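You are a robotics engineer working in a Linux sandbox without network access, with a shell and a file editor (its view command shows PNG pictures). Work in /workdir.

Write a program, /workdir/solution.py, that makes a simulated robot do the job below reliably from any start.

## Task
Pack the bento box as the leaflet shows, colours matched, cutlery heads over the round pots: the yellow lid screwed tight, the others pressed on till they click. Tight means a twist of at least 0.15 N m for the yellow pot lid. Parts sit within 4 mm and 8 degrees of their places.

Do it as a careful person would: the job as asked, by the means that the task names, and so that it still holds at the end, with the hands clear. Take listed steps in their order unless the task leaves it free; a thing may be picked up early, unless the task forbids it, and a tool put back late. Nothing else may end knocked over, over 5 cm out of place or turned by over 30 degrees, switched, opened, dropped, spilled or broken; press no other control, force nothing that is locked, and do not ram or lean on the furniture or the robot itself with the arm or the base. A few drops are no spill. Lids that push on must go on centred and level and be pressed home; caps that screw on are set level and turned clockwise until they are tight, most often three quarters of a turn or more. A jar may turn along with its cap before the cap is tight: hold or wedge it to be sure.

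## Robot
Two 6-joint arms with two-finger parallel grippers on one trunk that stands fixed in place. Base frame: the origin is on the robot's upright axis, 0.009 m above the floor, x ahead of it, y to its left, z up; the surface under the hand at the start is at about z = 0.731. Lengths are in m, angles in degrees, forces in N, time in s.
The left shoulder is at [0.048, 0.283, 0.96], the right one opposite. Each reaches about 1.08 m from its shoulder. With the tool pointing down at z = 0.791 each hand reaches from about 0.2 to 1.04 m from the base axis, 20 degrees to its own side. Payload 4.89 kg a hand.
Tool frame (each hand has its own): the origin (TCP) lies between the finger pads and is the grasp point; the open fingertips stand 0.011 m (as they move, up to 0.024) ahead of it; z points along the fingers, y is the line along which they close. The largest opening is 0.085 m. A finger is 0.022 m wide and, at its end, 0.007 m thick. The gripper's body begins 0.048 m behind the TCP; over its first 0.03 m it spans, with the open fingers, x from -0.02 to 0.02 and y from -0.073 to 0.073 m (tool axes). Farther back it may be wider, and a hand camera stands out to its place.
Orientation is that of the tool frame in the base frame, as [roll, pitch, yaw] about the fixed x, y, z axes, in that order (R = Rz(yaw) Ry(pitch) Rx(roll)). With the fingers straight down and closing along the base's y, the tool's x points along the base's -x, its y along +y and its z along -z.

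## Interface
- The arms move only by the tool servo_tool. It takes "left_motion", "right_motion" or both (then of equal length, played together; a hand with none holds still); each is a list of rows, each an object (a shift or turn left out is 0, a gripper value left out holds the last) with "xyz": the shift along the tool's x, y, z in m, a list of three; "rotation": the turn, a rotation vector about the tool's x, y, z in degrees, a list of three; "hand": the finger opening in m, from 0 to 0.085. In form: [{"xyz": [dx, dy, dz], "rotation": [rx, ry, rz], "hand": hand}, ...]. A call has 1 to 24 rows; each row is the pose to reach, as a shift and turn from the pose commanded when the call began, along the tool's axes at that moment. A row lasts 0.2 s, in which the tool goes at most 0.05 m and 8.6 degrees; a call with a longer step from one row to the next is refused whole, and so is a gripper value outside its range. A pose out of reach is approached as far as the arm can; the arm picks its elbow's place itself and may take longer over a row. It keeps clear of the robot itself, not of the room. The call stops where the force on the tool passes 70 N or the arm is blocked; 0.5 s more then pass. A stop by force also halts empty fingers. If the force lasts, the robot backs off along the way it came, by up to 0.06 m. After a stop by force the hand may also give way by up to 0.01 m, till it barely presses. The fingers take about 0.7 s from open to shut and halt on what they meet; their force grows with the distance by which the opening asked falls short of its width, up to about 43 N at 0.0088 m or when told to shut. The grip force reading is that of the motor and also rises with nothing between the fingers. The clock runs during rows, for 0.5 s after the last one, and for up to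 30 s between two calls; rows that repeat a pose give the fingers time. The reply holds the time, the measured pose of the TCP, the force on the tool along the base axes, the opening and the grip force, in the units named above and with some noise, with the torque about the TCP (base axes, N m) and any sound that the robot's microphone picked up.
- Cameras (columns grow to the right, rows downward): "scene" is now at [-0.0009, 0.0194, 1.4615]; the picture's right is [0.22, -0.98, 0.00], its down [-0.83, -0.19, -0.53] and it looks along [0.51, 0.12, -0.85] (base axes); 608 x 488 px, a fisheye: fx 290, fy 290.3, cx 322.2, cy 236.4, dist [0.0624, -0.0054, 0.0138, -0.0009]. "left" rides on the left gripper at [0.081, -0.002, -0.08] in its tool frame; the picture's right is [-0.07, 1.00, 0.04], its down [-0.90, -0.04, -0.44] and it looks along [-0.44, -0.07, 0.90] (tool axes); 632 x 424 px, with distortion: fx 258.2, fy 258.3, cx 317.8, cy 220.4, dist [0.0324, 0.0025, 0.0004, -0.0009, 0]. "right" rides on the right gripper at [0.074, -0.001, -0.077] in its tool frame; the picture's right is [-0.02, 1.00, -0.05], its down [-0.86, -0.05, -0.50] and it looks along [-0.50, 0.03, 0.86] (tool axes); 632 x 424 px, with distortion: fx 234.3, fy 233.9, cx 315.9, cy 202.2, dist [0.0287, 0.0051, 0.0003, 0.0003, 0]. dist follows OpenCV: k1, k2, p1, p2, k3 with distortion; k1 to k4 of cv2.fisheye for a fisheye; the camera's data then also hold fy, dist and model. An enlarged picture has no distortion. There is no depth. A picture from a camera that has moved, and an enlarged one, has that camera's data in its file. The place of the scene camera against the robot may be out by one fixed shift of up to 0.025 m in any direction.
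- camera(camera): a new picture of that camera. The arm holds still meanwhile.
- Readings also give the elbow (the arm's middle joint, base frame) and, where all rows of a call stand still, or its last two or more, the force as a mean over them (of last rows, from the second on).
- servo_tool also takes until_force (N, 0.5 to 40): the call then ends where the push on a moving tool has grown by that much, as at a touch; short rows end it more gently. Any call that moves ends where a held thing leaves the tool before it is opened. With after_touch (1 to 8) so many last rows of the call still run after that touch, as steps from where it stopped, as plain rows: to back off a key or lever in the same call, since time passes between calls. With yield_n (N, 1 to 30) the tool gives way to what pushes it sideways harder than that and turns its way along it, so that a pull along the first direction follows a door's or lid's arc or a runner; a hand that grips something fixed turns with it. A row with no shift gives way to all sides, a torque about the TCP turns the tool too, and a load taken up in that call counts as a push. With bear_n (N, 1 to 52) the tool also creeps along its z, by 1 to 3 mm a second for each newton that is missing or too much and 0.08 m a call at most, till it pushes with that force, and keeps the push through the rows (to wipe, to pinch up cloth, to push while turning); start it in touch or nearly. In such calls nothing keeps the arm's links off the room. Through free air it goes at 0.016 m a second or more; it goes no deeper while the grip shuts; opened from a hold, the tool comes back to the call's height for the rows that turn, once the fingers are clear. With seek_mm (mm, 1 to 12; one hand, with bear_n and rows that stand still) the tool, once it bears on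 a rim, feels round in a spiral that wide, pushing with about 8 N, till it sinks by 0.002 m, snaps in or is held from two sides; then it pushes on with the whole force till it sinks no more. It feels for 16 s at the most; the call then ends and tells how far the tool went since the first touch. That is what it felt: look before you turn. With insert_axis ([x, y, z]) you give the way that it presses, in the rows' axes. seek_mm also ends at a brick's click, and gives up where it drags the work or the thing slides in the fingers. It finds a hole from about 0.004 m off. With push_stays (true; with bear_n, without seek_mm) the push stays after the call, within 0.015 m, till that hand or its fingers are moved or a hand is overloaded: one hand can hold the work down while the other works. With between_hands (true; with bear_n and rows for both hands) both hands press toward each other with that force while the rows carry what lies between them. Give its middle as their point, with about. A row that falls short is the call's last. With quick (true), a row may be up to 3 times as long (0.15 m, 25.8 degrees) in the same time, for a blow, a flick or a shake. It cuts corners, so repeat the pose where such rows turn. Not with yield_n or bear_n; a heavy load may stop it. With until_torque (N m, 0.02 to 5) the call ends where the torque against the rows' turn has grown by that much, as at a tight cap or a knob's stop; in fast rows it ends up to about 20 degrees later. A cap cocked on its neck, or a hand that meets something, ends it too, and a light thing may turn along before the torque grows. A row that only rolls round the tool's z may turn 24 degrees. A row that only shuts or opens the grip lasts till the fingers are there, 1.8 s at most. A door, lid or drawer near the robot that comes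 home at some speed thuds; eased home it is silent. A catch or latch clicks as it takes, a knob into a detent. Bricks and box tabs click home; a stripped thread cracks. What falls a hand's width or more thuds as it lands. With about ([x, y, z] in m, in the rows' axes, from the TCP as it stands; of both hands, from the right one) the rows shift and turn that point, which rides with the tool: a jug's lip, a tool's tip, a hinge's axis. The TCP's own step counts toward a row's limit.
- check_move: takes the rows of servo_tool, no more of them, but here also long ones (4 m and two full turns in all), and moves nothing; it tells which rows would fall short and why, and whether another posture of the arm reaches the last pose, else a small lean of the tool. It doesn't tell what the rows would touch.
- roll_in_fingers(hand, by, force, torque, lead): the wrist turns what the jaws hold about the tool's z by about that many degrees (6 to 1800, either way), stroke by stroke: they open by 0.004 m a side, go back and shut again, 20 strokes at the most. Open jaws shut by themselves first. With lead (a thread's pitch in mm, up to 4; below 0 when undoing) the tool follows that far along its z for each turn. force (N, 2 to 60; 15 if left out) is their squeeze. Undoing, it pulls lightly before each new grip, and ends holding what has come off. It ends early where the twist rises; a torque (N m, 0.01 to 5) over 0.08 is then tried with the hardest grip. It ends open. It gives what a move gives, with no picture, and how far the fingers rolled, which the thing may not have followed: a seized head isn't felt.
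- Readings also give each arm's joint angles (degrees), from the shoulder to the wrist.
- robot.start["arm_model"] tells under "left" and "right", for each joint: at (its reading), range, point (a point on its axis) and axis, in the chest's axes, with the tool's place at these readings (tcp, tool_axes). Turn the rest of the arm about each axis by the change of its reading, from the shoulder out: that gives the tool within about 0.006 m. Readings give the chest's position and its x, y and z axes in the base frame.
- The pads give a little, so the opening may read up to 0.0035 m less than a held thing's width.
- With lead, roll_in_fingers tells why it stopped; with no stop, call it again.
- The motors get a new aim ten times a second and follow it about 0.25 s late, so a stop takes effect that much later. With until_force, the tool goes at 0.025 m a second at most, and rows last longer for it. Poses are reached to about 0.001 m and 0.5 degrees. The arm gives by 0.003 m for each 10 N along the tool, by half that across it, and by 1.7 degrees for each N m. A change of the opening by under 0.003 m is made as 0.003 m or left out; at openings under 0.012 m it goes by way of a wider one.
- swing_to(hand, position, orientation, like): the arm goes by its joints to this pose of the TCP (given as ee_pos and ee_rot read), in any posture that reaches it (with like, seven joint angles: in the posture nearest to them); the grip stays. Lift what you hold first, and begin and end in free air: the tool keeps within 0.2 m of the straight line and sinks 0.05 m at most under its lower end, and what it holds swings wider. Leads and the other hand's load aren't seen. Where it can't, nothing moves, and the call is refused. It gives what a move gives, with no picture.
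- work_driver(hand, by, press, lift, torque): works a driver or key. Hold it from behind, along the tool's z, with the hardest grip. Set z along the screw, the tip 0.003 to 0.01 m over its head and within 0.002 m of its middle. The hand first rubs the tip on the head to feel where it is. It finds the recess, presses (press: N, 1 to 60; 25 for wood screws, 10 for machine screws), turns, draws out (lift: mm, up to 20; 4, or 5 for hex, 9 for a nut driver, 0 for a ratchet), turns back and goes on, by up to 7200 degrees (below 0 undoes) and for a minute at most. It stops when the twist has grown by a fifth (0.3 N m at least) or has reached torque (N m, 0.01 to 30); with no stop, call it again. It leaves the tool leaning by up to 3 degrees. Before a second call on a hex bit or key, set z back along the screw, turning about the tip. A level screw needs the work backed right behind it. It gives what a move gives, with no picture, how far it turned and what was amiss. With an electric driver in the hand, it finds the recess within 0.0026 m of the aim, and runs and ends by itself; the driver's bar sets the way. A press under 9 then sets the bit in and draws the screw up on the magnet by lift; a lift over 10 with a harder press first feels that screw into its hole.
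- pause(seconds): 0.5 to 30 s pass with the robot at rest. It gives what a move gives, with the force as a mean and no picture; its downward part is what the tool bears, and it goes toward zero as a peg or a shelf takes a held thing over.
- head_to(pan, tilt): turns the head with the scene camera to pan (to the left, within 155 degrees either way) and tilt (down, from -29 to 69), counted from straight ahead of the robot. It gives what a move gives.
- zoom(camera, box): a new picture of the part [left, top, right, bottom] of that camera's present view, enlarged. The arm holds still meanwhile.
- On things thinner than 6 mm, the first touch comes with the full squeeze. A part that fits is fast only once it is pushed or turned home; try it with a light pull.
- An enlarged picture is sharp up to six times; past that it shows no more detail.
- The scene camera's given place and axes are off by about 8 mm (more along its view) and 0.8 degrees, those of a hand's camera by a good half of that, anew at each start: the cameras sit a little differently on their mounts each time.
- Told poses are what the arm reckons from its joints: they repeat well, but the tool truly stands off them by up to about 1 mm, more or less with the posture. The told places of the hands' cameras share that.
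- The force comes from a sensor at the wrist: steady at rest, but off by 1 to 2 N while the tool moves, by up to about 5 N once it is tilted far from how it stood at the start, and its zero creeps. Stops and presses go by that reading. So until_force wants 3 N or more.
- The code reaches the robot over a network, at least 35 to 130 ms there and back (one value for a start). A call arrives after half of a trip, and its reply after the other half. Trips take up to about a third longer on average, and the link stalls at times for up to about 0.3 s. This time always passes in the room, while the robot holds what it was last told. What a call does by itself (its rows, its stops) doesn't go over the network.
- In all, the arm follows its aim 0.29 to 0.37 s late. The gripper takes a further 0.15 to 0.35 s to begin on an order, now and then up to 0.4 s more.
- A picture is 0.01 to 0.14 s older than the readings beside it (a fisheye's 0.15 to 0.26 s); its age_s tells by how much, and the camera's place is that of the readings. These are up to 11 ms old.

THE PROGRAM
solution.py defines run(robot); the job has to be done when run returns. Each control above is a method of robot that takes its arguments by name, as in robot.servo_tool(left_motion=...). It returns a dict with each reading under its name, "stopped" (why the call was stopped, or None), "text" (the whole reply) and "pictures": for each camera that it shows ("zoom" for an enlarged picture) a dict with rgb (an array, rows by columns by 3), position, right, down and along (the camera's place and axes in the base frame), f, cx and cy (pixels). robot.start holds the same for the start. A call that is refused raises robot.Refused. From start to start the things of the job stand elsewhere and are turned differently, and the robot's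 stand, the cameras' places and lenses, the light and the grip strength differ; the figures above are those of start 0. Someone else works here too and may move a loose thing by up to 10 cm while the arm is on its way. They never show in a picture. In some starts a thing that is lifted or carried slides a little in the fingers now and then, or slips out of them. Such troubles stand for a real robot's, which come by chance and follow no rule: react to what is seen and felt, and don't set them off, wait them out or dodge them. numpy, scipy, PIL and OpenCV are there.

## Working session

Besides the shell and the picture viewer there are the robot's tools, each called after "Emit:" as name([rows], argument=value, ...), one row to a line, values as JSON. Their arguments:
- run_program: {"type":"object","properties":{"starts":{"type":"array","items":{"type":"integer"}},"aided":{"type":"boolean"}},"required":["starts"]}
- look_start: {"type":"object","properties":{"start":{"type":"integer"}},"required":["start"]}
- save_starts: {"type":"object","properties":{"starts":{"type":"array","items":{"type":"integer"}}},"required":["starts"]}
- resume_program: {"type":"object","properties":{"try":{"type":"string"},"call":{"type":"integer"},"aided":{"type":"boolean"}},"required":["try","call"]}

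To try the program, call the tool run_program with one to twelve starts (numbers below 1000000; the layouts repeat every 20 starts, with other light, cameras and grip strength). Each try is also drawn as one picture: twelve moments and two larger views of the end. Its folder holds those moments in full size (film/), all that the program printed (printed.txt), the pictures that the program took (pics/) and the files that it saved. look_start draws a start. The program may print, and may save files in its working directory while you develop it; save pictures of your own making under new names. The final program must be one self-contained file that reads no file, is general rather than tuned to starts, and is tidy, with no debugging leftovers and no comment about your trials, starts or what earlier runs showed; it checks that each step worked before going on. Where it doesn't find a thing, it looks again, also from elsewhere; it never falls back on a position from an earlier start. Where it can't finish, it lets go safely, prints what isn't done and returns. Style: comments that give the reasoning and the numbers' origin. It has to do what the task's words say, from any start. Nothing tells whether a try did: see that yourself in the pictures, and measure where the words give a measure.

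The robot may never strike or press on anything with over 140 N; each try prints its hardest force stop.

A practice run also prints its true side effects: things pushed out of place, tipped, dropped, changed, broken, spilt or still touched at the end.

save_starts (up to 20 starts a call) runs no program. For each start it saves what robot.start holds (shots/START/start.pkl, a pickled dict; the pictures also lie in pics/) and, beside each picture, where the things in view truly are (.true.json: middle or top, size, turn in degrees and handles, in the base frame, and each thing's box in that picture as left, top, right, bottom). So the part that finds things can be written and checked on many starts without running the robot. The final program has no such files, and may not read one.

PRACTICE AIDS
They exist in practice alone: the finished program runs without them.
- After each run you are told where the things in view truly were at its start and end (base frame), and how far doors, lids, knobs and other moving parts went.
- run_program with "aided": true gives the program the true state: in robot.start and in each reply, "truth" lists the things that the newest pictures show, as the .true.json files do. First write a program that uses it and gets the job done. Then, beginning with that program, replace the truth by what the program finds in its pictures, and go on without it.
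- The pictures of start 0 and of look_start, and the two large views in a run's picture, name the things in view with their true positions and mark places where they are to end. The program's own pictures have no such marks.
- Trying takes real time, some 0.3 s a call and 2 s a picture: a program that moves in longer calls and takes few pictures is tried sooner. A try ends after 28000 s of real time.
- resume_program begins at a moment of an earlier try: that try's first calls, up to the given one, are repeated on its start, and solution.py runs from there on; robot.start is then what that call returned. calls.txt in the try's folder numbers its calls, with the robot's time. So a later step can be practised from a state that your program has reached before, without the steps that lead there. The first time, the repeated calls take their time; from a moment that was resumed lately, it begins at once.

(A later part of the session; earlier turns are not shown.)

```bash
cd /workdir && cat src/e_job.py
```

```text
# ----------------------------------------------------------------------------------- the job

# What stays standing of the dividers' rack, round the place of each divider that has been taken.
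RACK = Shape((38, 11), 2, 22, 180, [rim('tint', rounded(38, 11, 2), 22)], [])
# Where a part that caught on its guides is tried next (tool axes): steps of about its play.
NUDGES = [pose_of((x * MM, y * MM, 0)) for x, y in (
    (0, 0.9), (0, -0.9), (1.4, 0), (-1.4, 0), (1.4, 0.9), (-1.4, -0.9), (1.4, -0.9), (-1.4, 0.9),
    (2.8, 0), (-2.8, 0))]
PATIENCE = 12       # setbacks in a row after which the job is given up
KNUCKLE = 0.036     # the knuckles, 38 mm above the fingertips, have to stay over the box's rim


@dataclass
class Part:
    """How a part is taken and where it goes, in nominal millimetres.  The places are those of the
    box's dots and slots and of the print on the rest; the levels add up from the parts' heights.

    width, tips, top: its width between the pads, the fingertips' lowest and highest level on it,
        and its height there.
    along: the places along it where it may be taken, the best first.
    on, places: what it goes on, and its places (x, y, z, yaw) in that thing's frame.
    entry, proud: the heights over its place at which it meets its guides, and up to which it may
        stand when it has been set between them.
    aside: how far the tool stands off (m, its x and y) so that the part does not hide its place.
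    offset: how far toward the camera the grasp is shifted, to leave room for the other hand.
    """

    width: float
    tips: tuple
    top: float
    along: tuple
    on: str = 'table'
    places: list = ()
    entry: float = 8
    proud: float = 8
    aside: tuple = (0, 0)
    offset: float = 0


PARTS = {
    'ice pack': Part(24, (24, 36), 44, (0,), 'box', [(0, 0, FLOOR, 90)], 68, 14),
    'fallen ice pack': Part(11.2, (19.7, 19.7), 24, (0,)),       # taken by its upper ribs
    'divider': Part(4, (26, 38), 44, (0, -12, 12), 'box',
                    [(x, 0, FLOOR, 0) for x in (-58.7, 58.7)], 68, 14, (0, 0.03)),
    'flat divider': Part(44, (1, 1), 4, (0,), offset=23),
    'cutlery rest': Part(54, (2, 2), 14, (0, -15, 15, -30, 30), 'box', [(0, 0, 48, 0)], 24, 3.5),
    'box lid': Part(16, (19, 27), 34.5, (0,), 'box', [(0, 0, 64.4, 0)], 8, 3.5, (0, 0.045)),
}
for piece, lane in LANES.items():       # taken between the rest's posts
    PARTS[piece] = Part(12, (2.5, 4), 9, (-22, -10, -38), 'cutlery rest',
                        [(-0.3, lane, REST_TOP, 0)], 8, 1.3, (0.035, 0))
    PARTS[f'overturned {piece}'] = replace(PARTS[piece], along=(-15,), offset=14)
for container, hue in COLOUR_OF.items():
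    # Round things go in with the fingers along the box, where there is the most room.
    oblong = SHAPES[container].symmetry > 0
    grips = (0, -8, 8) if oblong else (0,)
    PARTS[container] = Part(2 * SHAPES[container].half[1], (26, 33), 38, grips, 'box',
                            [(*SEATS[hue], FLOOR, 0 if oblong else 90)], 6, 2)
    length, width = 2 * SHAPES[container].half
    PARTS[f'fallen {container}'] = Part(length, (width - 34, width - 30), width, (0,))
    PARTS[f'{hue} lid'] = Part(2 * SHAPES[f'{hue} lid'].half[1], (5 if oblong else 3.5, 6), 11,
                               grips, container, [(0, 0, 30, 0)], 9,
                               6.8 if hue == 'yellow' else 4, (-0.045, 0))
    PARTS[f'overturned {hue} lid'] = replace(PARTS[f'{hue} lid'], along=(0,), offset=13 * oblong)


class Packer(Workplace):
    def __init__(self, robot):
        super().__init__(robot)
        self.to_do = [list(step) for step in STEPS]
        self.packed = {}        # name: pose in the box's frame
        self.racks = []
        self.failed_grasps = []

    def in_frame(self, x, y, z, yaw=0.0):
        return pose_of(np.multiply((x, y, z), self.mm), yaw)

    def stance(self, shape):
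        size = sized(np.eye(4), self.scale)
        return size @ shape.stance @ inverse(size)

    def place_of(self, name):
        """Where the next part of this name belongs, in the box's frame."""
        part = PARTS[name]
        place = self.in_frame(*part.places[self.to_do[0].count(name) - 1])
        if name == 'divider':       # its inner slot is in the ice pack, which has 1.5 mm of play
            inner, reach = self.packed['ice pack'][:2, 3], 100 * self.mm * np.sign(place[0, 3])
            return place @ pose_of((*inner / 2, 0), -np.degrees(inner[1] / reach))
        return place if part.on == 'box' else self.packed[part.on] @ place

    # ------------------------------------------------------------------------------- taking

    def obstacles(self, pose):
        """Points on all that stands round the part at pose."""
        things = [(SHAPES[name], place) for name, place in self.loose if apart(place, pose) > 0.015]
        things += [(SHAPES[name], self.box @ place) for name, place in self.packed.items()]
        things += [(BOX, self.box)] + [(RACK, place) for place in self.racks]
        return np.vstack([self.hull(*thing) for thing in things])

    def room(self, tool, opening, pose):
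        """The gap between the gripper and all that stands round the part at pose."""
        x, y, z = apply(inverse(tool), self.obstacles(pose)).T
        gaps = []
        for xs, ys, zs in gripper_blocks(opening):
            # Heights are known better than places, so a gap overhead counts threefold.
            gaps += [np.max([xs[0] - x, x - xs[1], ys[0] - y, y - ys[1], 3 * (z - zs[1])], 0).min(),
                     self.leaflet_gap(apply(tool, list(product(xs, ys, zs))))]
        return min(gaps)

    def gap(self, name, pose, place):
        """The level gap to all other things if the part at pose lay at place instead."""
        middles = [other[:3, 3] for _, other in self.loose] + [self.box[:3, 3]]
        points = apply(inverse(place), np.vstack([self.obstacles(pose), middles]))
        return (abs(points[:, :2]) - SHAPES[name].half * self.mm).max(1).min()

    def best_grasp(self, name, pose):
        """(merit, hand, tool pose, opening) of the grasp with the most room."""
        part, shape = PARTS[name], SHAPES[name]
        width = part.width * self.mm
        over_rim = self.table + BOX_HEIGHT * self.mm - KNUCKLE - pose[2, 3]
        low, high = np.multiply(part.tips, self.mm)
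        if name in COLOUR_OF:
            low = max(low, over_rim - FLOOR * self.mm)
        tips = [low, np.clip(over_rim, low, high)]
        hand = self.hand_for(pose)
        grasps = []
        # The camera allows the hand a lean of 30 degrees toward it and 60 away from it, which
        # makes the quarter turn that sets a fallen part upright.
        fallen = 'fallen' in name
        lean = pivoted((0.011, 0, tip_reach(width)), (0, -30 * fallen, 0))
        turns = range(-180, 180, shape.symmetry if fallen else 180 if shape.symmetry else 15)
        for along, tip, turn in product(part.along, tips, turns):
            grip = tool_pose((along * self.mm, 0, tip + tip_reach(width)), turn) @ lean
            tools = [pose @ grip @ self.in_frame(part.offset, 0, 0)]
            if shape.symmetry == 360 and name == upright(name):
                tools.append(self.box @ self.place_of(name) @ grip)
            # Costs are in metres of room.  Slight ones: a second-best spot, a camera toward the
            # leaflet, a flipped wrist, a grasp that has failed.  What a joint forbids costs 1.
            cost = (MM * (part.along.index(along) + tips.index(tip))
                    + 2 * MM * (yaw_of(tools[0]) / 180) ** 2
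                    + 3 * MM * hand.is_near(tools[0]) + (hand.distance(tools[0]) > REACH)
                    + sum(abs(wrap(hand.wrist(tool) + 180 * (hand.is_near(tool) != hand.flipped)))
                          > WRIST_RANGE for tool in tools)
                    + 10 * MM * sum(apart(tool, tools[0]) < 4 * MM
                                    and abs(turn_between(tool, tools[0])[2]) < 20
                                    for tool in self.failed_grasps))
            # The jaws open 6 mm a side wider than the part, or 3.5 mm where it is cramped, but
            # never to under 12 mm, where they would first open wider.  5 mm of room are plenty.
            for play in (0.012, 0.007) if width > 0.01 else (0.012,):
                merit = min(self.room(tools[0], width + play, pose), 0.005) + 0.3 * play - cost
                grasps.append((merit, hand, tools[0], width + play))
        return max(grasps, key=lambda grasp: grasp[0])

    def hide_packed(self, pictures):
        """Mask those of this step's parts that are in place, as they look like the next one."""
        for picture, name in product(pictures, self.packed.keys() & STEPS[-len(self.to_do)]):
            picture.hide(self.hull(SHAPES[name], self.box @ self.packed[name], 1.5))

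    def ways(self):
        """The names of this step's parts, for each way that they may lie."""
        return [name for name in SHAPES if upright(name) in self.to_do[0]]

    def recognise(self, picture, pose, distance, heights):
        """The best match near a pose among this step's parts, as (quality, name, pose), or None.
        A tilted outline fits more easily than a level one, so more is asked of it."""
        def rated(name, quality, place):
            return quality - self.distrust(name, place) / 4 - tilt_of(place) / 300, name, place

        self.hide_packed([picture])
        found = [rated(name, *match) for name, z in product(self.ways(), heights)
                 for match in self.find(name, picture, around(pose, distance), z)]
        if all(quality <= FOUND for quality, _, _ in found):
            fits = [(name, *fit_askew(SHAPES[name], self.scale, picture, place))
                    for quality, name, place in found if quality > 0.15]
            found = [rated(name, quality - 0.15, place) for name, quality, place in fits
                     if self.hull(SHAPES[name], place)[:, 2].min() > self.table - 8 * MM
                     and tilt_of(place) < 40]
        found = sorted((entry for entry in found if entry[0] > FOUND), key=lambda entry: entry[0])
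        if not found:
            return None
        return found[-1][0], *self.way_up(picture, [entry[1:] for entry in found])

    def way_up(self, picture, matches):
        """The last and best of the matches (name, pose), unless a tell-tale edge says otherwise."""
        name, pose = matches[-1]
        for way in TELLTALES.keys() & {upright(name), f'overturned {upright(name)}'}:
            place = dict(matches).get(way, pose)
            if fit_pose(TELLTALES[way], self.scale, [picture], place, (0.3, 0.3, 0), (0, 0, 0),
                        1.0)[1] > 1 / 3:
                return way, place
        return upright(name) if name in TELLTALES else name, pose

    def forget(self, pose):
        self.loose = [entry for entry in self.loose if apart(entry[1], pose) > 0.015]

    def note(self, name, pose):
        self.forget(pose)
        self.loose.append((name, pose))

    def doubt(self, name, pose, reason):
        """A close look has not borne out a part's place."""
        self.disproved.append((upright(name), pose))
        raise Setback(f'the {name} {reason}')

    def wanted(self):
        """This step's parts whose places are known."""
        return [entry for entry in self.loose if upright(entry[0]) in self.to_do[0]]

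    def sweep(self):
        """Matches of this step's parts that the hands see: in the box, then all over the table.
        It ends early at a match that is beyond doubt."""
        levels = np.array((FLOOR, 34, 42, 48, 56))      # the box's floor and what may stand on it
        spots = [(self.box, 0.1, self.table + levels * self.mm)]
        spots += [(pose_of((x, y, 0)), 0.18, [self.stand_height(self.to_do[0][0])])
                  for y, x in product((-0.02, -0.26, -0.5, 0.22, 0.46), (0.42, 0.62, 0.78))]
        for spot, distance, heights in spots:
            hand = self.hand_for(spot)
            self.make_ready(hand)
            tool = tool_pose((*spot[:2, 3], self.clear_height + 0.07), 0)
            hand.travel(self.before_leaflet(tool), self.clear_height, opening=0.085)
            seen = self.recognise(hand.look(), spot, distance, heights)
            if seen:
                yield seen
                if seen[0] > SURE:
                    return

    def look_about(self):
        """Look for this step's parts with the head and, failing that, with the hands."""
        pictures = self.head_pictures()
        self.spot_box(pictures)
        lying = [name for name in self.ways() if name != upright(name)]
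        self.survey(pictures, sum(self.to_do, lying))
        if not self.wanted():
            seen = max(self.sweep(), key=lambda entry: entry[0], default=None)
            if seen is None:
                raise Setback(f'no {self.to_do[0][0]} is to be seen')
            self.note(*seen[1:])

    def approach(self):
        """Bring a hand over one of this step's parts, and follow the part until it is seen to lie
        still right under the fingers.  Returns its name, its pose, the grasp and the picture."""
        if not self.wanted():
            self.look_about()
        name, pose = noted = max(self.wanted(), key=lambda entry: (     # each part taken makes room
            entry[0] in self.to_do[0], self.best_grasp(*entry)[0]))
        grasp = self.best_grasp(name, pose)
        for near in (False, True, True, True):
            _, hand, tool, opening = grasp
            if hand.distance(tool) > REACH:
                break
            self.make_ready(hand, hand.is_near(tool))
            height = self.clear_height + (0 if near else 0.04)
            try:
                hand.travel(tool_pose((*tool[:2, 3], height), yaw_of(tool)), height, opening=0.085)
            except Setback:
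                self.failed_grasps.append(tool)
                break
            picture = hand.look(self.hull(SHAPES[name], pose, 25))
            seen = (self.recognise(picture, pose, 0.016, [pose[2, 3]])
                    or self.recognise(hand.look(), pose, 0.13, [pose[2, 3]]))
            if seen is None:
                break
            still = near and apart(seen[2], pose) < 3 * MM
            self.forget(pose)
            _, name, pose = seen
            self.note(name, pose)
            grasp = self.best_grasp(name, pose)
            if still and grasp[1] is hand:
                return name, pose, grasp, picture
        self.forget(pose)
        self.doubt(*noted, 'is not where it was seen')

    def grips(self, hand, name):
        """Close the fingers, gently on the thin cups.  Returns whether the part is between them."""
        width = PARTS[name].width * self.mm
        squeeze = 0.004 if name in COLOUR_OF else 0.012
        hand.holding = None
        hand.fingers(width - squeeze)
        if -0.75 * min(squeeze, width, 0.006) < hand.opening - width < 2 * MM:
            hand.holding = name
        return hand.holding == name

    def drag_clear(self, hand, name, pose):
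< truncated lines 286-457 >
...TS[name], self.hull(SHAPES[name], held, 4)
        pictures = [self.find_box(hand, self.over(self.goal_for(hand, name, held), name, held),
                                  part.aside[1], cover)]
        if name == 'divider':
            self.remeasure('ice pack', pictures, (1.5, 0))
        elif part.on != 'box':
            hover = self.over(self.goal_for(hand, name, held, yaw_of(hand.pose)), name, held)
            hand.move(hover @ pose_of((*part.aside, 0)))
            base = self.hull(SHAPES[part.on], self.box @ self.packed[part.on], 12)
            pictures.append(hand.look(base, cover=cover))
            # The hand hides all that would tell where the rest lies lengthwise.
            self.remeasure(part.on, pictures, (0 if name in LANES else 1, 1))
        return self.sight_held(hand, name, held)

    def lower(self, hand, goal, part, nudges, seek=False, slid=0.0):
        """Lower the held part until it stands.  If it catches on its guides, it is lifted and
        tried a little aside, or with seek slid about on them.  Returns whether it stands at the
        right depth.  slid: how far it seems to have slid down in the fingers, which is unsure."""
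        def height():       # the pads give by 0.1 mm a newton
            return hand.position[2] - goal[2, 3] + 0.1 * MM * hand.force[2]

        def set_down(tool):
            hand.feel(raised(tool, beyond - 1.5 * MM), step=1.5 * MM)
            if proud < height() < proud + 2.5 * MM:     # it may just hang askew in the fingers
                hand.bear(8)

        proud, beyond = part.proud * self.mm + slid / 5, -3.5 * MM - slid
        # A finger's sloping back may brush the box's rim on the way, which stops the first call.
        hand.feel(raised(goal, part.entry * self.mm + 3 * MM), step=4 * MM)
        set_down(goal)
        if seek and height() > proud:
            hand.bear(8, seek_mm=4)
        for nudge in nudges:
            if height() > proud:
                hand.relax()
                hand.move(raised(hand.aim, 3 * MM), raised(goal @ nudge, height() + 4 * MM))
                set_down(goal @ nudge)
        return beyond < height() <= proud and np.linalg.norm(turn_between(goal, hand.pose)) < 4

    def box_is_there(self, hand, name, held):
        """Whether the box has stood still while the hand went down into it."""
        picture = hand.look(cover=self.hull(SHAPES[name], held))
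        self.hide_packed([picture])
        return any(fit_pose(shape, self.scale, [picture], self.box, (2, 2, 0.3), (0, 0, 2))[1]
                   > LIKELY for shape in (BOX, DOTS))

    def off_the_wall(self, name, goal, held):
        """A finger is 13 mm thick, and a tub's lid leaves a nominal 12.4 mm to the box's wall.  So
        the hand leans inward, about the lid's inner edge; once let go, the lid drops level."""
        inward = np.sign((self.box - goal)[:3, 3] @ goal[:3, 1])
        lean = 2.3 * max(0, 13.3 - 12.4 * self.scale)
        edge = (0, inward * SHAPES[name].half[1] * self.mm, held[2, 3])
        return goal @ pivoted(edge, (inward * lean, 0, 0))

    def nudges(self, name, goal):
        """A divider's outer end enters its slot first, so it is first swung about that end."""
        if name != 'divider':
            return NUDGES
        place = self.place_of(name)
        end = (np.sign(place[0, 3]) * SHAPES[name].half[0] * self.mm, 0, 0)
        end = apply(inverse(goal) @ self.box @ place, end)
        return [pivoted(end, (0, 0, turn)) for turn in (-0.5, 0.5)] + NUDGES

    def set_in(self, hand, name, held):
        """Bring the held part into its place; the fingers stay shut."""
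        part = PARTS[name]
        cramped, depth = part.on.endswith('tub'), held[2, 3]
        for attempt in range(3):
            held = self.sight(hand, name, held)
            if held[2, 3] < depth + 2 * MM:     # the picture tells depth only to within 2 mm
                held[2, 3] = depth
            goal = self.goal_for(hand, name, held, yaw_of(hand.pose))
            if cramped:
                goal = self.off_the_wall(name, goal, held)
            hover = self.over(goal, name, held)
            hand.move(hover, step=0.02)
            # A part that has slid in the fingers also stops high, so it is soon looked at again.
            # Seeking can swivel a long part in the fingers, so there it comes last.
            if self.lower(hand, goal, part, self.nudges(name, goal)[:None if attempt else 4],
                          seek=attempt >= (0 if cramped else 1 if 'lid' in name else 2),
                          slid=held[2, 3] - depth):
                if apart(hand.pose, goal) > 3 * MM:     # seeking drags the light box along
                    self.box[:2, 3] += (hand.pose - goal)[:2, 3]
                on_floor = part.places[0][2] == FLOOR   # where the depth is right anywhere
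                if attempt or not on_floor or self.box_is_there(hand, name, held):
                    return
            hand.move(raised(hand.aim, 0.01), hover, step=0.008)
        raise Setback(f'the {name} does not go in')

    def put_down(self, hand, name, tool):
        """Set the held part down with the tool at this pose or, failing that, where it is."""
        above = raised(tool, self.carry_height(name) - self.table)
        try:
            hand.travel(self.before_leaflet(above, SHAPES[name].half), above[2, 3] + 0.02)
            hand.move(above)
            self.lower(hand, tool, PARTS[name], NUDGES)
        except Setback:
            if self.grips(hand, name):
                hand.holding = None
                hand.feel(at_height(hand.aim, tool[2, 3]))

    def set_aside(self, hand, name, held, place):
        """Part with what the hand holds, if it still does; at that place if it can."""
        if self.grips(hand, name):
            self.put_down(hand, name, place @ inverse(held))
        below = hand.pose @ held
        self.let_go(hand, name)
        self.loose.append((upright(name), pose_of((*below[:2, 3], place[2, 3]), yaw_of(below))))

    def free_place(self, hand, name, pose, held):
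        """Where a part that was taken at pose can stand upright, with room for it and the hand."""
        def standing(x, y):
            # Where the hand will lean far, it leans outward, so that the wrist's links stay high.
            sideways = hand.heading(np.array((x, y + 0.22 * hand.sign))) + 90 - 90 * hand.sign
            return pose_of((x, y, self.table), sideways if tilt_of(pose) > 45 else yaw_of(pose))

        def merit(place):
            tool = place @ inverse(held)
            gap = min(self.gap(name, pose, place), self.room(tool, 0.085, pose),
                      self.leaflet_gap(self.hull(SHAPES[name], place)), 0.025)
            return (gap - 0.02 * apart(place, pose) - (abs(hand.wrist(tool)) > WRIST_RANGE)
                    - (not 0.32 < hand.distance(tool) < (FLIPPED_REACH if hand.flipped else REACH)))

        return max((standing(x, hand.sign * y) for x in np.arange(0.32, 0.72, 0.02)
                    for y in np.arange(0, 0.43, 0.02)), key=merit)

    def let_go(self, hand, name):
        """Open by the gripper's least step, as there is little room in the box."""
        hand.holding = None
        hand.relax()
        width = PARTS[name].width * self.mm
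        for play in (3, 5.5, 8):        # a finger may halt on the box's wall
            hand.fingers(max(width + play * MM, 0.014))
            if hand.opening > width + 1.2 * MM:
                break
        self.withdraw(hand)

    def withdraw(self, hand):
        if hand.position[2] < self.clear_height + 0.02:
            hand.move(backed(hand.aim, 0.015), step=0.004)
            hand.rise(max(0.01, self.clear_height - hand.position[2]))

    def lean_on(self, hand, name, yaw):
        """Set the shut fingertips on a part's middle.  Returns how high it stands.  A lid that
        hangs on the rim, or cutlery that rides on its lane's stop, is slid about until it drops."""
        part, pose = PARTS[name], self.box @ self.place_of(name)
        goal = tool_pose(pose[:3, 3] + (part.top * self.mm + tip_reach(0)) * UP, yaw)
        hand.move(at_height(goal, hand.position[2]))
        if hand.opening > 2 * MM:
            hand.fingers(0)
        for spiral in (3, 5, None):
            if not hand.feel(raised(goal, 0.008), step=5 * MM):
                hand.feel(raised(goal, -0.004), step=1.5 * MM)
            height = hand.position[2] - goal[2, 3]
            if -2.5 * MM < height < (part.proud + 0.5) * self.mm:
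                return height
            if not (spiral and 0 < height < (part.entry + 3) * self.mm):
                self.note(name, pose)
                raise Setback(f'the {name} does not lie true')
            hand.bear(8, seek_mm=spiral)
            hand.lift_off()

    def press_home(self, hand, name, clicks):
        """Press until the lid has clicked, or at least has sunk as it does then.  Push fits take
        up to 45 N."""
        height = self.lean_on(hand, name, yaw_of(hand.pose))
        for force in (15, 30, 52):
            hand.bear(force)
            if hand.clicks > clicks:
                break
        hand.lift_off()
        if hand.clicks == clicks:
            sunk = height - self.lean_on(hand, name, yaw_of(hand.pose))
            hand.lift_off()
            if sunk < 0.9 * MM:
                raise Setback(f'the {name} does not click')

    def screw_tight(self, hand):
        """There is no room to hold the pot, so it is wedged by pressing it on the box's floor.
        A grip slides at 25 N, too little for that, so the fingertips turn the lid from on top.
        Each newton holds the pot with about 0.006 N m."""
        def stroke(force, torque):
            heights.append(self.lean_on(hand, 'yellow lid', 72))
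            stopped = hand.screw(144, force, torque)
            hand.lift_off()
            return stopped

        heights = []
        if not (any(stroke(30, 0.12) and heights[-1] < 2.5 * MM for _ in range(8))
                and any(stroke(52, torque) for torque in (0.24, 0.24, 0.21, 0.18, 0.16))):
            raise Setback('the yellow lid does not get tight')

    def inspect(self, hand, name):
        """Check in a picture that the part is in its place, and note its exact pose."""
        shape, place = SHAPES[name].without_foot(), self.place_of(name)
        enough = 0.45 if name in ('ice pack', 'divider', *LANES) else 0.65     # guides shade these
        for side, turn in enumerate((0, 90)):
            above = tool_pose((*hand.position[:2], self.clear_height + 0.03),
                              yaw_of(self.box @ place) + turn)
            # Cutlery is looked at from its handle's end, all else from the robot's side.
            if abs(hand.wrist(above)) > WRIST_RANGE if name in LANES else abs(yaw_of(above)) > 90:
                above = above @ pose_of(yaw=180)
            hand.travel(above, above[2, 3], opening=0.085)
            pictures = [] if name == 'box lid' else [self.find_box(hand, above)]
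            above[:2, 3] = (self.box @ place)[:2, 3]
            back = shape.half[side] * self.mm - hand.mount[0, 3] - 0.012    # camera over its end
            hand.move(above @ pose_of((back, 0, 0)))
            pictures.append(hand.look(self.hull(shape, self.box @ place, 12)))
            pose, support = fit_pose(shape, self.scale, pictures[-1:], self.box @ place, (2, 2, 0),
                                     (0, 0, 2 if shape.symmetry else 0), 3.0)
            if support < enough or colour_match(shape, self.scale, pictures[-1], pose) < FOUND:
                continue
            if name in LANES:       # the rest may have slid along with it
                for picture in pictures:
                    picture.hide(self.hull(shape, pose, 1.5))
                self.remeasure('cutlery rest', pictures, (2, 2))
            if apart(pose, self.box @ self.place_of(name)) < 3.5 * MM:
                self.packed[name] = inverse(self.box) @ pose
                return
        self.loose.append((name, self.box @ place))
        raise Setback(f'the {name} is not seen in its place')

    def bring_in(self, hand, name, pose):
        """Carry the part, which is gripped at pose, to its place and let go of it."""
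        held = inverse(hand.pose) @ pose
        squared = inverse(tool_pose(hand.position, yaw_of(hand.pose))) @ pose
        squared[1, 3], squared[:3, :3] = 0, squared[:3, :3].round()     # as the pads leave it
        fallback = pose
        try:
            self.lift(hand, upright(name), pose)
            if name.startswith(('flat', 'overturned')):
                hand, held = self.hand_over(hand, name, held)
                name, pose = upright(name), hand.parking @ held
                fallback = self.free_place(hand, name, pose, held)
                self.park(hand)
            elif hand.flipped or tilt_of(pose) > 3:
                fallback = self.free_place(hand, upright(name), pose, held)
            if fallback is not pose:    # such grasps are of no use at the box
                raise Setback(f'the {name} has to be set down for another grasp')
            self.set_in(hand, name, squared)
            if name == 'yellow lid':    # the fingers keep it level until its thread has caught
                hand.screw(48, 8, 0.15)
        except Setback:
            self.set_aside(hand, name, held, fallback)
            raise
        self.let_go(hand, name)

    def pack_one(self):
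        """Pack one part of the present step."""
        name, pose, grasp, picture = self.approach()
        hand, clicks = grasp[1], grasp[1].clicks
        # A lid that already lies on its tub leaves no room for a grip, and needs none.
        if not (name in self.to_do[0] and PARTS[name].on.endswith('tub')
                and apart(pose, self.box @ self.place_of(name)) < 10 * MM):
            self.bring_in(hand, name, self.take(name, pose, grasp, picture))
        if name == 'yellow lid':
            self.screw_tight(hand)
        elif name.endswith('lid'):
            self.press_home(hand, name, clicks)
        elif name in LANES:
            self.lean_on(hand, name, yaw_of(hand.pose))
            hand.lift_off()
        if name.endswith('lid') and hand.clicks > clicks:       # it can be nowhere but home
            self.packed[name] = self.place_of(name)
        else:
            self.inspect(hand, name)
        self.to_do[0].remove(name)
        self.to_do = [step for step in self.to_do if step]

    def pack(self):
        setbacks = 0
        while self.to_do:
            try:
                self.pack_one()
                setbacks = 0
            except Setback as setback:
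                setbacks += 1
                if setbacks == PATIENCE:
                    raise
                print(f'{setback}; trying again')
                for hand in self.hands:
                    self.withdraw(hand)
                if setbacks % 3 == 0:       # so that everything is looked for afresh
                    self.loose = []
```

```bash
cd /workdir && sed -n 284,460p src/e_job.py
```

```text
    def drag_clear(self, hand, name, pose):
        """Slide a flat part to where there is room to grip it, under the shut fingertips."""
        def merit(shift):
            place = shift @ pose
            gap = min(self.gap(name, pose, place), 3 * MM)
            return self.best_grasp(name, place)[0] + 3 * gap - 0.01 * apart(place, pose)

        self.forget(pose)
        steps = np.linspace(-0.03, 0.03, 7)
        shift = max((pose_of((x, y, 0)) for x, y in product(steps, steps)), key=merit)
        middle = pose[:3, 3] + tip_reach(0) * UP
        tools = [tool_pose(middle, hand.heading(middle) + turn) for turn in range(-150, 151, 15)]
        tool = max(tools, key=lambda tool: self.room(raised(tool, 7 * self.mm), 0, pose))
        self.withdraw(hand)
        hand.move(at_height(tool, self.clear_height), opening=0)
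        hand.feel(tool, step=3 * MM)
        if hand.position[2] < middle[2] + (PARTS[name].top + 3) * self.mm:
            hand.follow(hand.line(hand.aim, shift @ hand.aim, 4 * MM), bear_n=6)
        hand.lift_off()
        self.loose.append((name, shift @ pose))

    def take(self, name, pose, grasp, high_view):
        """Grip the part that the hand has come over.  Returns its exact pose."""
        _, hand, tool, opening = grasp
        shape, top = SHAPES[name], pose[2, 3] + PARTS[name].top * self.mm
        # The last look is with the fingertips 4 mm over the part, as it may still be moved.
        hover = backed(tool, (top - tool[2, 3]) / -tool[2, 2] + tip_reach(opening) + 4 * MM)
        hand.move(at_height(hover, self.clear_height), opening=opening)
        met = hand.feel(hover, step=5 * MM)
        low_view = hand.look(self.hull(shape, pose, 12))
        seen, support = fit_standing(shape, self.scale, [low_view], pose, rise=0)
        if support < LIKELY or apart(seen, pose) > 4 * MM:
            self.doubt(name, pose, 'is no longer where it was seen')
        # A part that has fallen may stand on something; two views give its level within 2 mm.
        level = fit_standing(shape, self.scale, [high_view, low_view], seen, rise=5)[0]
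        if abs(level - seen)[2, 3] > 3 * MM:
            seen = level
        tool = pose_of((seen - pose)[:3, 3]) @ tool
        if met or hand.feel(tool, step=3 * MM) or not self.grips(hand, name):
            self.failed_grasps.append(tool)
            hand.fingers(opening)
            if top < self.table + 15 * self.mm and self.room(tool, opening, pose) < 2 * MM:
                self.drag_clear(hand, name, pose)
            raise Setback(f'the fingers did not get round the {name}')
        self.forget(pose)
        if name == 'divider':
            self.racks.append(at_height(seen, self.table))
        if not shape.symmetry:
            seen[:3, :3] = (tool @ DOWNWARD)[:3, :3]
        if 'fallen' in name:        # its top is the side toward the camera
            seen = seen @ pose_of(yaw=180 * (seen[:3, 0] @ tool[:3, 0] < 0)) @ self.stance(shape)
        return seen

    def lift(self, hand, name, pose):
        underside = self.hull(SHAPES[name], pose)[:, 2].min()
        above = raised(hand.aim, self.carry_height(name) - underside)
        hand.rise(0.02, step=0.006)
        hand.move(above, self.before_leaflet(above, SHAPES[name].half), step=0.015)

    def before_leaflet(self, tool, half=0):
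        """The nearest pose from which the hand, with a part of this half size, can be turned and
        moved aside freely."""
        radius = max(np.linalg.norm(half) * self.mm, 0.07)
        overlap = (inverse(self.leaflet) @ tool)[0, 3] + radius - 0.03   # it leans away that far
        return pose_of(-max(overlap, 0) * self.leaflet[:3, 0]) @ tool

    def second_grasp(self, name, pose, offer):
        """Where the other hand takes a part that is held out at pose, by the tool at offer: from
        the part's top, beside the first hand's pads or across them, with its camera on the
        robot's side.  Returns the tool's pose and that of the part's upright frame."""
        part, shape, proper = PARTS[name], SHAPES[name], PARTS[upright(name)]
        top = max((pose @ pose_of(yaw=turn) @ self.stance(shape) for turn in (0, shape.symmetry)),
                  key=lambda frame: frame[2, 2])
        level = proper.tips[1] * self.mm + tip_reach(proper.width * self.mm)
        beside = pose_of(-part.offset * self.mm * offer[:3, 0])
        tools = [beside @ top @ tool_pose((part.along[0] * self.mm, 0, level), turn)
                 for turn in ((0, 180) if shape.symmetry else (-90, 90))]
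        return min(tools, key=lambda tool: tool[0, 0]), top

    def hand_over(self, giver, name, held):
        """Set a part upright by passing it to the other hand.  Returns that hand and the part's
        pose in it.  Straight across, both wrists would be in their singular posture, so the first
        hand points a little up and to the rear."""
        taker, sign = self.other(giver), giver.sign
        offer = (pose_of((0.48, 0, self.table + 0.28), -25 * sign)
                 @ pivoted((0, 0, 0), (-110 * sign, 0, 0)) @ tool_pose((0, 0, 0), 20 * sign))
        tool, pose = self.second_grasp(name, offer @ held, offer)
        self.park(giver)
        try:
            giver.move(backed(offer, 0.08), offer)
            taker.move(backed(tool, 0.08), backed(tool, 0.03),
                       opening=PARTS[upright(name)].width * self.mm + 0.02)
            if taker.feel(tool) or not self.grips(taker, upright(name)):
                raise Setback(f'the {taker.side} hand did not get hold of the {name}')
        finally:
            empty = giver if taker.holding else taker
            empty.holding = None
            empty.fingers(empty.opening + 0.015)
            empty.move(backed(empty.aim, 0.08), step=0.015)
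            self.park(empty)
        return taker, inverse(tool) @ pose

    # ------------------------------------------------------------------------------ placing

    def carry_height(self, name):
        """Height of a carried part's underside: low, in case it should fall, but clear of the
        box's rim however far it may slide down between the pads."""
        slide = (PARTS[name].top - PARTS[name].tips[0]) * self.mm
        return self.table + BOX_HEIGHT * self.mm + slide + 0.006

    def over(self, goal, name, held):
        return raised(goal, self.carry_height(name) - (goal @ held)[2, 3])

    def goal_for(self, hand, name, held, like=None):
        """The tool pose that puts the held part in its place; of equal ones, the nearest to the
        yaw 'like', else the one with the camera on the robot's side."""
        turns = (0,) if SHAPES[name].symmetry == 360 else (0, 180)
        place = self.box @ self.place_of(name)
        goals = [place @ pose_of(yaw=turn) @ inverse(held) for turn in turns]
        return min(goals, key=lambda goal: (abs(hand.wrist(goal)) > WRIST_RANGE,
                                            abs(wrap(yaw_of(goal) - (like or 0)))))

    def find_box(self, hand, tool, aside=0.0, cover=None):
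        """Measure the box with the tool at this height and turn.  The camera sees little behind
        itself, so it goes over the near wall.  cover: what the hand holds, in the tool's frame."""
        for enough in (0.7, 0.45):
            back = abs((inverse(self.box) @ tool)[:2, 0]) @ BOX_HALF * self.mm - hand.mount[0, 3]
            station = pose_of((*(self.box - tool)[:2, 3], 0)) @ tool
            hand.travel(station @ pose_of((back - 0.005, aside, 0)), station[2, 3])
            picture = hand.look(self.hull(BOX, self.box, 15), cover=cover)
            pose, support = fit_pose(BOX, self.scale, [picture], self.box, (2, 2, 0.3), (0, 0, 2))
            if support > enough:
                self.note_box(pose)
                return picture
            self.spot_box([hand.look(cover=cover),
                           self.head_picture(self.hull(BOX, self.box, 120))])
        raise Setback('the box is not where it was')

    def sight_held(self, hand, name, held):
        """The part's pose in the hand.  It may have slid down between the pads, less likely in
        any other way, so a move is believed only where it fits the picture that much better."""
        shape = SHAPES[name]
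        picture = hand.look(self.hull(shape, hand.pose @ held, 14))

        def fit(along, drop, free_along, free_drop):
            guess = hand.pose @ pose_of((along * MM, 0, drop * MM)) @ held
            return fit_pose(shape, self.scale, [picture], guess, (free_along, 0.4, free_drop),
                            (0.1, free_along / 8, 0.2 if shape.symmetry else 0), pivot=hand.pose)

        def merit(entry):
            move = inverse(hand.pose) @ entry[0] @ inverse(held)
            along, _, drop = move[:3, 3] / MM
            return entry[1] - 0.03 * (2 * abs(along) + tilt_of(move) + max(-drop, 0.2 * drop))

        fits = [fit(0, 0, 0.5, 0.2)] + [fit(0, drop, 0.2, 5) for drop in (0, 5, 10, 15)]
        fits += [fit(along, 4, 5, 5) for along in (0, -6, 6)]
        pose, support = max(fits, key=merit)
        if support < FOUND:
            raise Setback(f'the {name} is not seen in the fingers')
        return inverse(hand.pose) @ pose

    def remeasure(self, name, pictures, shift):
        """Update the pose of a packed part that may have shifted (mm, along and across it)."""
        shape = RIBS if name == 'ice pack' else SHAPES[name].without_foot()
        self.hide_packed(pictures)
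        pose, support = fit_pose(shape, self.scale, pictures, self.box @ self.packed[name],
                                 (*shift, 0), (0, 0, 1 if shape.symmetry else 0), 3.0)
        if support > LIKELY:
            self.packed[name] = inverse(self.box) @ pose

    def sight(self, hand, name, held):
        """From over the rim, measure the box, what the part goes on, and the held part."""
        part, cover = PARTS[name], self.hull(SHAPES[name], held, 4)
        pictures = [self.find_box(hand, self.over(self.goal_for(hand, name, held), name, held),
                                  part.aside[1], cover)]
        if name == 'divider':
```

```bash
cd /workdir && cat src/b_vision.py
```

```text
# ---------------------------------------------------------------------------------- pictures

def tip_reach(opening):
    """How far the fingertips stand ahead of the TCP: they swing on links 57.5 mm long, from
    11 mm when open to 24 mm when shut."""
    return np.sqrt(0.0575 ** 2 - (opening / 2 - 0.0055) ** 2) - 0.033


def gripper_blocks(opening):
    """The gripper as blocks (x, y and z ranges in the tool frame): pads, their backs, the
    knuckles 38 mm above the tips, the links, the palm, and the camera with the wrist."""
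    inner, tip = opening / 2, tip_reach(opening)
    finger = [((-0.011, 0.011), (inner, inner + 0.007), (tip - 0.038, tip)),
              ((-0.008, 0.008), (inner, inner + 0.014), (tip - 0.038, tip - 0.006)),
              ((-0.015, 0.015), (inner + 0.001, inner + 0.036), (tip - 0.06, tip - 0.038)),
              ((-0.02, 0.02), (min(inner, 0.01), min(inner + 0.048, 0.073)), (-0.08, tip - 0.06)),
              ((-0.02, 0.02), (0.01, 0.073), (-0.08, tip - 0.075))]
    mirrored = [(x, (-y[1], -y[0]), z) for x, y, z in finger]
    return finger + mirrored + [((-0.02, 0.02), (-0.04, 0.04), (-0.08, -0.048)),
                                ((-0.06, 0.105), (-0.04, 0.04), (-0.3, -0.072))]


def sample(image, pixels):
    flat = np.ascontiguousarray(pixels, np.float32).reshape(-1, pixels.shape[-2], 2)
    parts = [cv2.remap(image, flat[k:k + 30000], None, cv2.INTER_LINEAR)
             for k in range(0, len(flat), 30000)]      # remap takes under 2 ** 15 rows
    return np.concatenate(parts).reshape(pixels.shape[:-1] + image.shape[2:])


class Picture:
    """An enlarged, and so undistorted, picture.  camera.error corrects the told camera pose."""

    def __init__(self, data, camera):
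        self.rgb = data['rgb'].astype(np.float32) / 255
        # A bright camera clips the ice pack's blue; it is restored from the other two channels.
        r, g, b = np.moveaxis(self.rgb, -1, 0)
        b[:] = np.where(b > 0.94, np.maximum(b, g + 0.7 * (g - r)), b)
        self.smooth = cv2.GaussianBlur(self.rgb, (0, 0), 1.0)
        self.f, self.centre = data['f'], np.array([data['cx'], data['cy']])
        self.told, self.camera = told_pose(data), camera
        self.clear = np.zeros(self.rgb.shape[:2], np.uint8)
        self.clear[3:-3, 3:-3] = 1

    @property
    def pose(self):
        return self.told @ self.camera.error

    def pixels(self, points):
        """Where points given in the camera's frame are seen."""
        return self.f * points[..., :2] / np.maximum(points[..., 2:], 0.004) + self.centre

    def project(self, points):
        return self.pixels(apply(inverse(self.pose), points))

    def shows(self, pixels):
        return sample(self.clear, pixels) > 0

    def hide(self, points):
        """Leave out of all fits what lies behind the hull of these points."""
        hull = cv2.convexHull(np.clip(self.project(points), -20000, 20000).astype(np.int32))
        cv2.fillConvexPoly(self.clear, hull, 0)

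    def coloured(self, pixels, colour):
        rgb = sample(self.smooth, pixels)
        hsv = cv2.cvtColor(rgb.reshape(-1, 1, 3), cv2.COLOR_RGB2HSV).reshape(rgb.shape)
        return has_colour(hsv, colour)


def told_pose(data):
    pose = pose_of(data['position'])
    pose[:3, :3] = Rotation.from_matrix(
        np.c_[data['right'], data['down'], data['along']]).as_matrix()
    return pose


def cue_values(rgb, cues):
    """Each edge sample's own cue; the samples run along the first axis."""
    values = np.zeros(rgb.shape[:-1], np.float32)
    for index, cue in enumerate(CUES.values()):
        if (cues == index).any():
            values[cues == index] = cue(*np.moveaxis(rgb[cues == index], -1, 0))
    return values


# ------------------------------------------------------------------------------- edge fitting

def find_edges(picture, pixels, normals, cues, reach):
    """Along each normal, the offset in pixels of the edge where the cue falls, or NaN."""
    steps = np.arange(-np.ceil(reach) - 3, np.ceil(reach) + 3.1, 0.5)
    line = pixels[:, None] + steps[:, None] * normals[:, None]
    aside = (normals[:, ::-1] * (1.2, -1.2))[:, None]
    profile = sum(sample(picture.rgb, line + k * aside) for k in (-1, 0, 1)) / 3
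    profile = gaussian_filter1d(profile, 1.0, axis=1)
    value, clear = cue_values(profile, cues), picture.shows(line)
    fall = ((value[:, :-6] - value[:, 6:]) * (clear[:, :-6] & clear[:, 6:]))[:, 3:-3]
    best = (np.sqrt(np.maximum(fall, 0)) * (1 - 0.4 * abs(steps[6:-6]) / reach)).argmax(1)
    rows = np.arange(len(pixels))
    # The cue is not linear in the colours, so the edge's exact place is the middle of the
    # colour change itself.
    change = np.diff(profile[rows[:, None], best[:, None] + np.arange(1, 12)], axis=1)
    weight = np.maximum((change * change.sum(1, keepdims=True)).sum(2), 0) ** 2 + 1e-20
    offset = steps[best + 6] + (weight * np.arange(-2.25, 2.5, 0.5)).sum(1) / weight.sum(1)
    return np.where(fall[rows, best] > 0.05, offset, np.nan)


class Matches:
    """A shape's contour points paired with the edges found near them in one picture."""

    def __init__(self, shape, picture, to_camera, reach):
        points, across, contour = shape.outline(inverse(to_camera)[:3, 3])
        pixels = picture.pixels(apply(to_camera, points))
        seen = contour & picture.shows(pixels)
        self.picture, self.expected = picture, shape.side[seen]
        points, pixels = points[seen], pixels[seen]
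        along = picture.pixels(apply(to_camera, points + shape.along[seen])) - pixels
        outward = picture.pixels(apply(to_camera, points + across[seen])) - pixels
        normals = unit(along[:, ::-1] * (1, -1))
        per_mm = (normals * outward).sum(1)
        normals, per_mm = normals * np.sign(per_mm)[:, None], abs(per_mm)
        offset = np.zeros(0)
        if seen.any():
            offset = find_edges(picture, pixels, normals, shape.cue[seen],
                                max(2.0, reach * np.median(per_mm)))
        found = np.isfinite(offset)
        self.sides, self.points = self.expected[found], points[found]
        self.normals, self.per_mm = normals[found], per_mm[found]
        self.edges = pixels[found] + offset[found, None] * self.normals

    def misses(self, to_camera):
        """Distances to the edges in mm (a pixel counts as 0.6 mm at the most)."""
        pixels = self.picture.pixels(apply(to_camera, self.points))
        return ((pixels - self.edges) * self.normals).sum(1) / np.maximum(self.per_mm, 1.7)


def fit_edges(shape, pictures, to_camera, spread, reach):
    """Fit the numbers x in to_camera(x, picture), each known beforehand to within its spread.

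    The search narrows from reach (mm) down to 1 mm.  Returns x and the support: the share of the
    contour in view that then lies on an edge, with a short end worth as much as a long side.
    """
    # The last unknown is a swelling of the whole outline, as blur and bloom cause it.
    spread = np.append(spread, 0.15)
    x = np.zeros(len(spread))

    def misses(x):
        *numbers, swelling = x * spread
        return swelling + np.concatenate([m.misses(to_camera(np.array(numbers), m.picture))
                                          for m in matches])

    for width in [reach] + [w for w in (8.0, 5.0, 3.0, 1.8) if w < reach] + [1.0, 1.0]:
        matches = [Matches(shape, p, to_camera((x * spread)[:-1], p), width) for p in pictures]
        for _ in range(5):
            miss = misses(x)
            if len(miss) < 8:
                return (x * spread)[:-1], 0.0
            slope = np.array([misses(x + 1e-3 * e) - miss for e in np.eye(len(x))]).T / 1e-3
            weight = 1 / (1 + (miss / (0.35 * width)) ** 2) ** 2
            # Neighbouring edge points err alike: a picture counts as 40 points good to 0.15 mm.
            weight *= min(1, 40 * len(pictures) / len(miss)) / (0.15 * width) ** 2
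            x -= np.linalg.solve((slope.T * weight) @ slope + np.eye(len(x)),
                                 (slope.T * weight) @ miss + x)
    hits = np.concatenate([m.sides for m in matches])[abs(misses(x)) < 0.45]
    expected = np.bincount(np.concatenate([m.expected for m in matches]))
    worth = np.minimum(expected, max(8, expected.sum() / 7))
    return (x * spread)[:-1], (worth[hits] / expected[hits]).sum() / worth.sum()


def sized(pose, scale):
    """The map from a shape's nominal millimetres to metres."""
    return pose @ np.diag([scale * MM] * 3 + [1])


def fit_pose(shape, scale, pictures, pose, shift, turn, reach=5.0, pivot=None):
    """Refine a pose that is known to within shift (mm) and turn (degrees) in a pivot's axes."""
    pivot = pose if pivot is None else pivot
    from_pivot = inverse(pivot) @ pose
    views = {picture: inverse(picture.pose) @ pivot for picture in pictures}
    model = sized(from_pivot, scale)
    x, support = fit_edges(shape, pictures, lambda x, p: views[p] @ twist(x[:3], x[3:]) @ model,
                           np.r_[np.multiply(shift, MM), np.radians(turn)], reach)
    return pivot @ twist(x[:3], x[3:]) @ from_pivot, support


def fit_standing(shape, scale, pictures, pose, reach=5.0, rise=0.3):
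    """Refine the pose of a thing that stands level at a known height."""
    return fit_pose(shape, scale, pictures, pose, (8, 8, rise),
                    (0, 0, 8 if shape.symmetry else 0), reach)


def colour_match(shape, scale, picture, pose):
    """The share of the shape's worst patch that shows its colour."""
    shares = []
    eye = apply(inverse(sized(pose, scale)), picture.pose[:3, 3])
    for colour, points, facing in shape.patches:
        if unit(eye - points[0]) @ facing > 0.3:
            pixels = picture.project(apply(sized(pose, scale), points))
            seen = picture.shows(pixels)
            shares.append((picture.coloured(pixels, colour) & seen).sum()
                          / max(seen.sum(), 0.5 * len(points)))
    return min(shares, default=0)


def contour_match(shape, scale, picture, poses, gap, samples):
    """For each pose, how clearly the cue falls from gap mm inside the contour to gap outside."""
    every = np.linspace(0, len(shape.points) - 1, samples).astype(int)
    to_camera = inverse(picture.pose) @ sized(poses, scale)
    points, across, contour = shape.outline(inverse(to_camera)[:, :3, 3], every)
    turns, shifts = to_camera[:, :3, :3].swapaxes(1, 2), to_camera[:, None, :3, 3]
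    pixels = np.array([picture.pixels((points + out * across) @ turns + shifts)
                       for out in (-min(gap, 0.6 * shape.half.min()), gap)])
    seen = contour & picture.shows(pixels).all(0)
    values = cue_values(np.moveaxis(sample(picture.smooth, pixels), 2, 0), shape.cue[every])
    fall = np.clip((values[:, 0] - values[:, 1]).T / 0.25, 0, 1) * seen
    return fall.sum(1) / np.maximum(seen.sum(1), 0.7 * contour.sum(1) + 1)


def fit_askew(shape, scale, picture, pose):
    """(quality, pose) of a part that is seen about where it would stand at pose, but may rest or
    lean on something.  Poses are scattered round the best ones so far, ever more closely."""
    random = np.random.default_rng(0)
    middle = pose_of(shape.height / 2 * scale * MM * UP)
    poses = (pose @ middle)[None]
    view = unit(poses[0, :3, 3] - picture.pose[:3, 3])
    for spread in (16, 10, 6, 4, 2):    # in degrees and mm; the depth is the least certain
        poses = random.choice(poses, 2000)
        shift, depth, turn = (random.normal(0, spread, (len(poses), k)) for k in (3, 1, 3))
        poses[:, :3, 3] += (shift / 2 + 1.5 * depth * view) * MM
        poses[:, :3, :3] = Rotation.from_rotvec(turn, degrees=True).as_matrix() @ poses[:, :3, :3]
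        scores = contour_match(shape, scale, picture, poses @ inverse(middle), 0.6 * spread, 70)
        poses = poses[np.argsort(-scores)[:20]]
    fits = [fit_pose(shape, scale, [picture], guess, (8, 8, 8), (8, 8, 8 if shape.symmetry else 0),
                     3.0) for guess in (pose, *poses[:3] @ inverse(middle))]
    pose, support = max(fits, key=lambda entry: entry[1])
    return support * colour_match(shape, scale, picture, pose), pose


def coloured_poses(shape, scale, picture, region, z, step):
    """Those of a grid of standing poses at which most of each patch shows its colour."""
    pad = int(np.linalg.norm(shape.half) * scale / step) + 1
    grid = np.meshgrid(*(np.arange(low - pad * step * MM, high + pad * step * MM, step * MM)
                         for low, high in region), indexing='ij')
    places = np.dstack([*grid, np.full(grid[0].shape, z)])
    patches, maps = [entry[:2] for entry in shape.patches if entry[2][2] == 1], []
    for colour, points in patches:
        pixels = picture.project(places + points[0, 2] * scale * MM * UP)
        seen, coloured = picture.shows(pixels), picture.coloured(pixels, colour)
        if colour in ('white', 'orange'):       # the table may share these tints, but is darker
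            light = sample(picture.smooth, pixels).max(2)
            across = 2 * int((shape.half.min() + shape.height) / step) + 5
            coloured &= light > 1.2 * minimum_filter(light, across)
        maps.append(np.array([coloured & seen, seen], np.uint8))
    places = places[pad:-pad, pad:-pad]
    rows, columns = places.shape[:2]
    turns = max(1, round(np.radians(shape.symmetry) * shape.half.max() / (1.3 * step)))
    poses = []
    for turn in (pose_of(yaw=k * shape.symmetry / turns) for k in range(turns)):
        chosen = np.ones((rows, columns), bool)
        for (_, points), marks in zip(patches, maps):
            cells = np.rint(apply(turn, points)[:, :2] * scale / step).astype(int) + pad
            hits, views = sum(marks[:, i:i + rows, j:j + columns] for i, j in cells)
            chosen &= (hits > 0.7 * views) & (views > 0.45 * len(cells))
        poses.append(np.tile(turn, (chosen.sum(), 1, 1)))
        poses[-1][:, :3, 3] = places[chosen]
    return np.concatenate(poses)


def search(shape, scale, picture, region, z, step=4.0, rise=0.3, count=4):
    """Where a shape stands at height z within region (x and y ranges), as (quality, pose), best
    first.  A grid of poses is thinned by colour, then by contour, and the best are fitted."""
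    step = min(step, 1.2 * shape.half.min())    # or a divider would fall between the grid's lines
    poses = coloured_poses(shape, scale, picture, region, z, step)
    if not len(poses):
        return []
    for samples in (18, 70):
        scores = np.concatenate([
            contour_match(shape, scale, picture, poses[k:k + 2000], 0.7 * step, samples)
            for k in range(0, len(poses), 2000)])
        best = np.argsort(-scores)[:2000]
        poses, scores = poses[best], scores[best]
    found = []

    def fit(guess, reach):
        pose, support = fit_standing(shape, scale, [picture], guess, reach, rise)
        found.append((support * colour_match(shape, scale, picture, pose), pose))
        found.sort(key=lambda entry: -entry[0])

    while len(found) < count and scores.max() > 0.15:
        guess = poses[scores.argmax()]
        near = np.linalg.norm(poses[:, :2, 3] - guess[:2, 3], axis=1) < 4 * step * MM
        if shape.symmetry == 360:
            near &= poses[:, :2, 0] @ guess[:2, 0] > 0
        scores[near] = 0
        fit(guess, 1.3 * step)
    for (_, best), along in product(found[:1], (-2.5, 2.5)):    # its ends may be on wrong edges
        fit(best @ pose_of((along * MM, 0, 0)), 1.8)
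    return found
```

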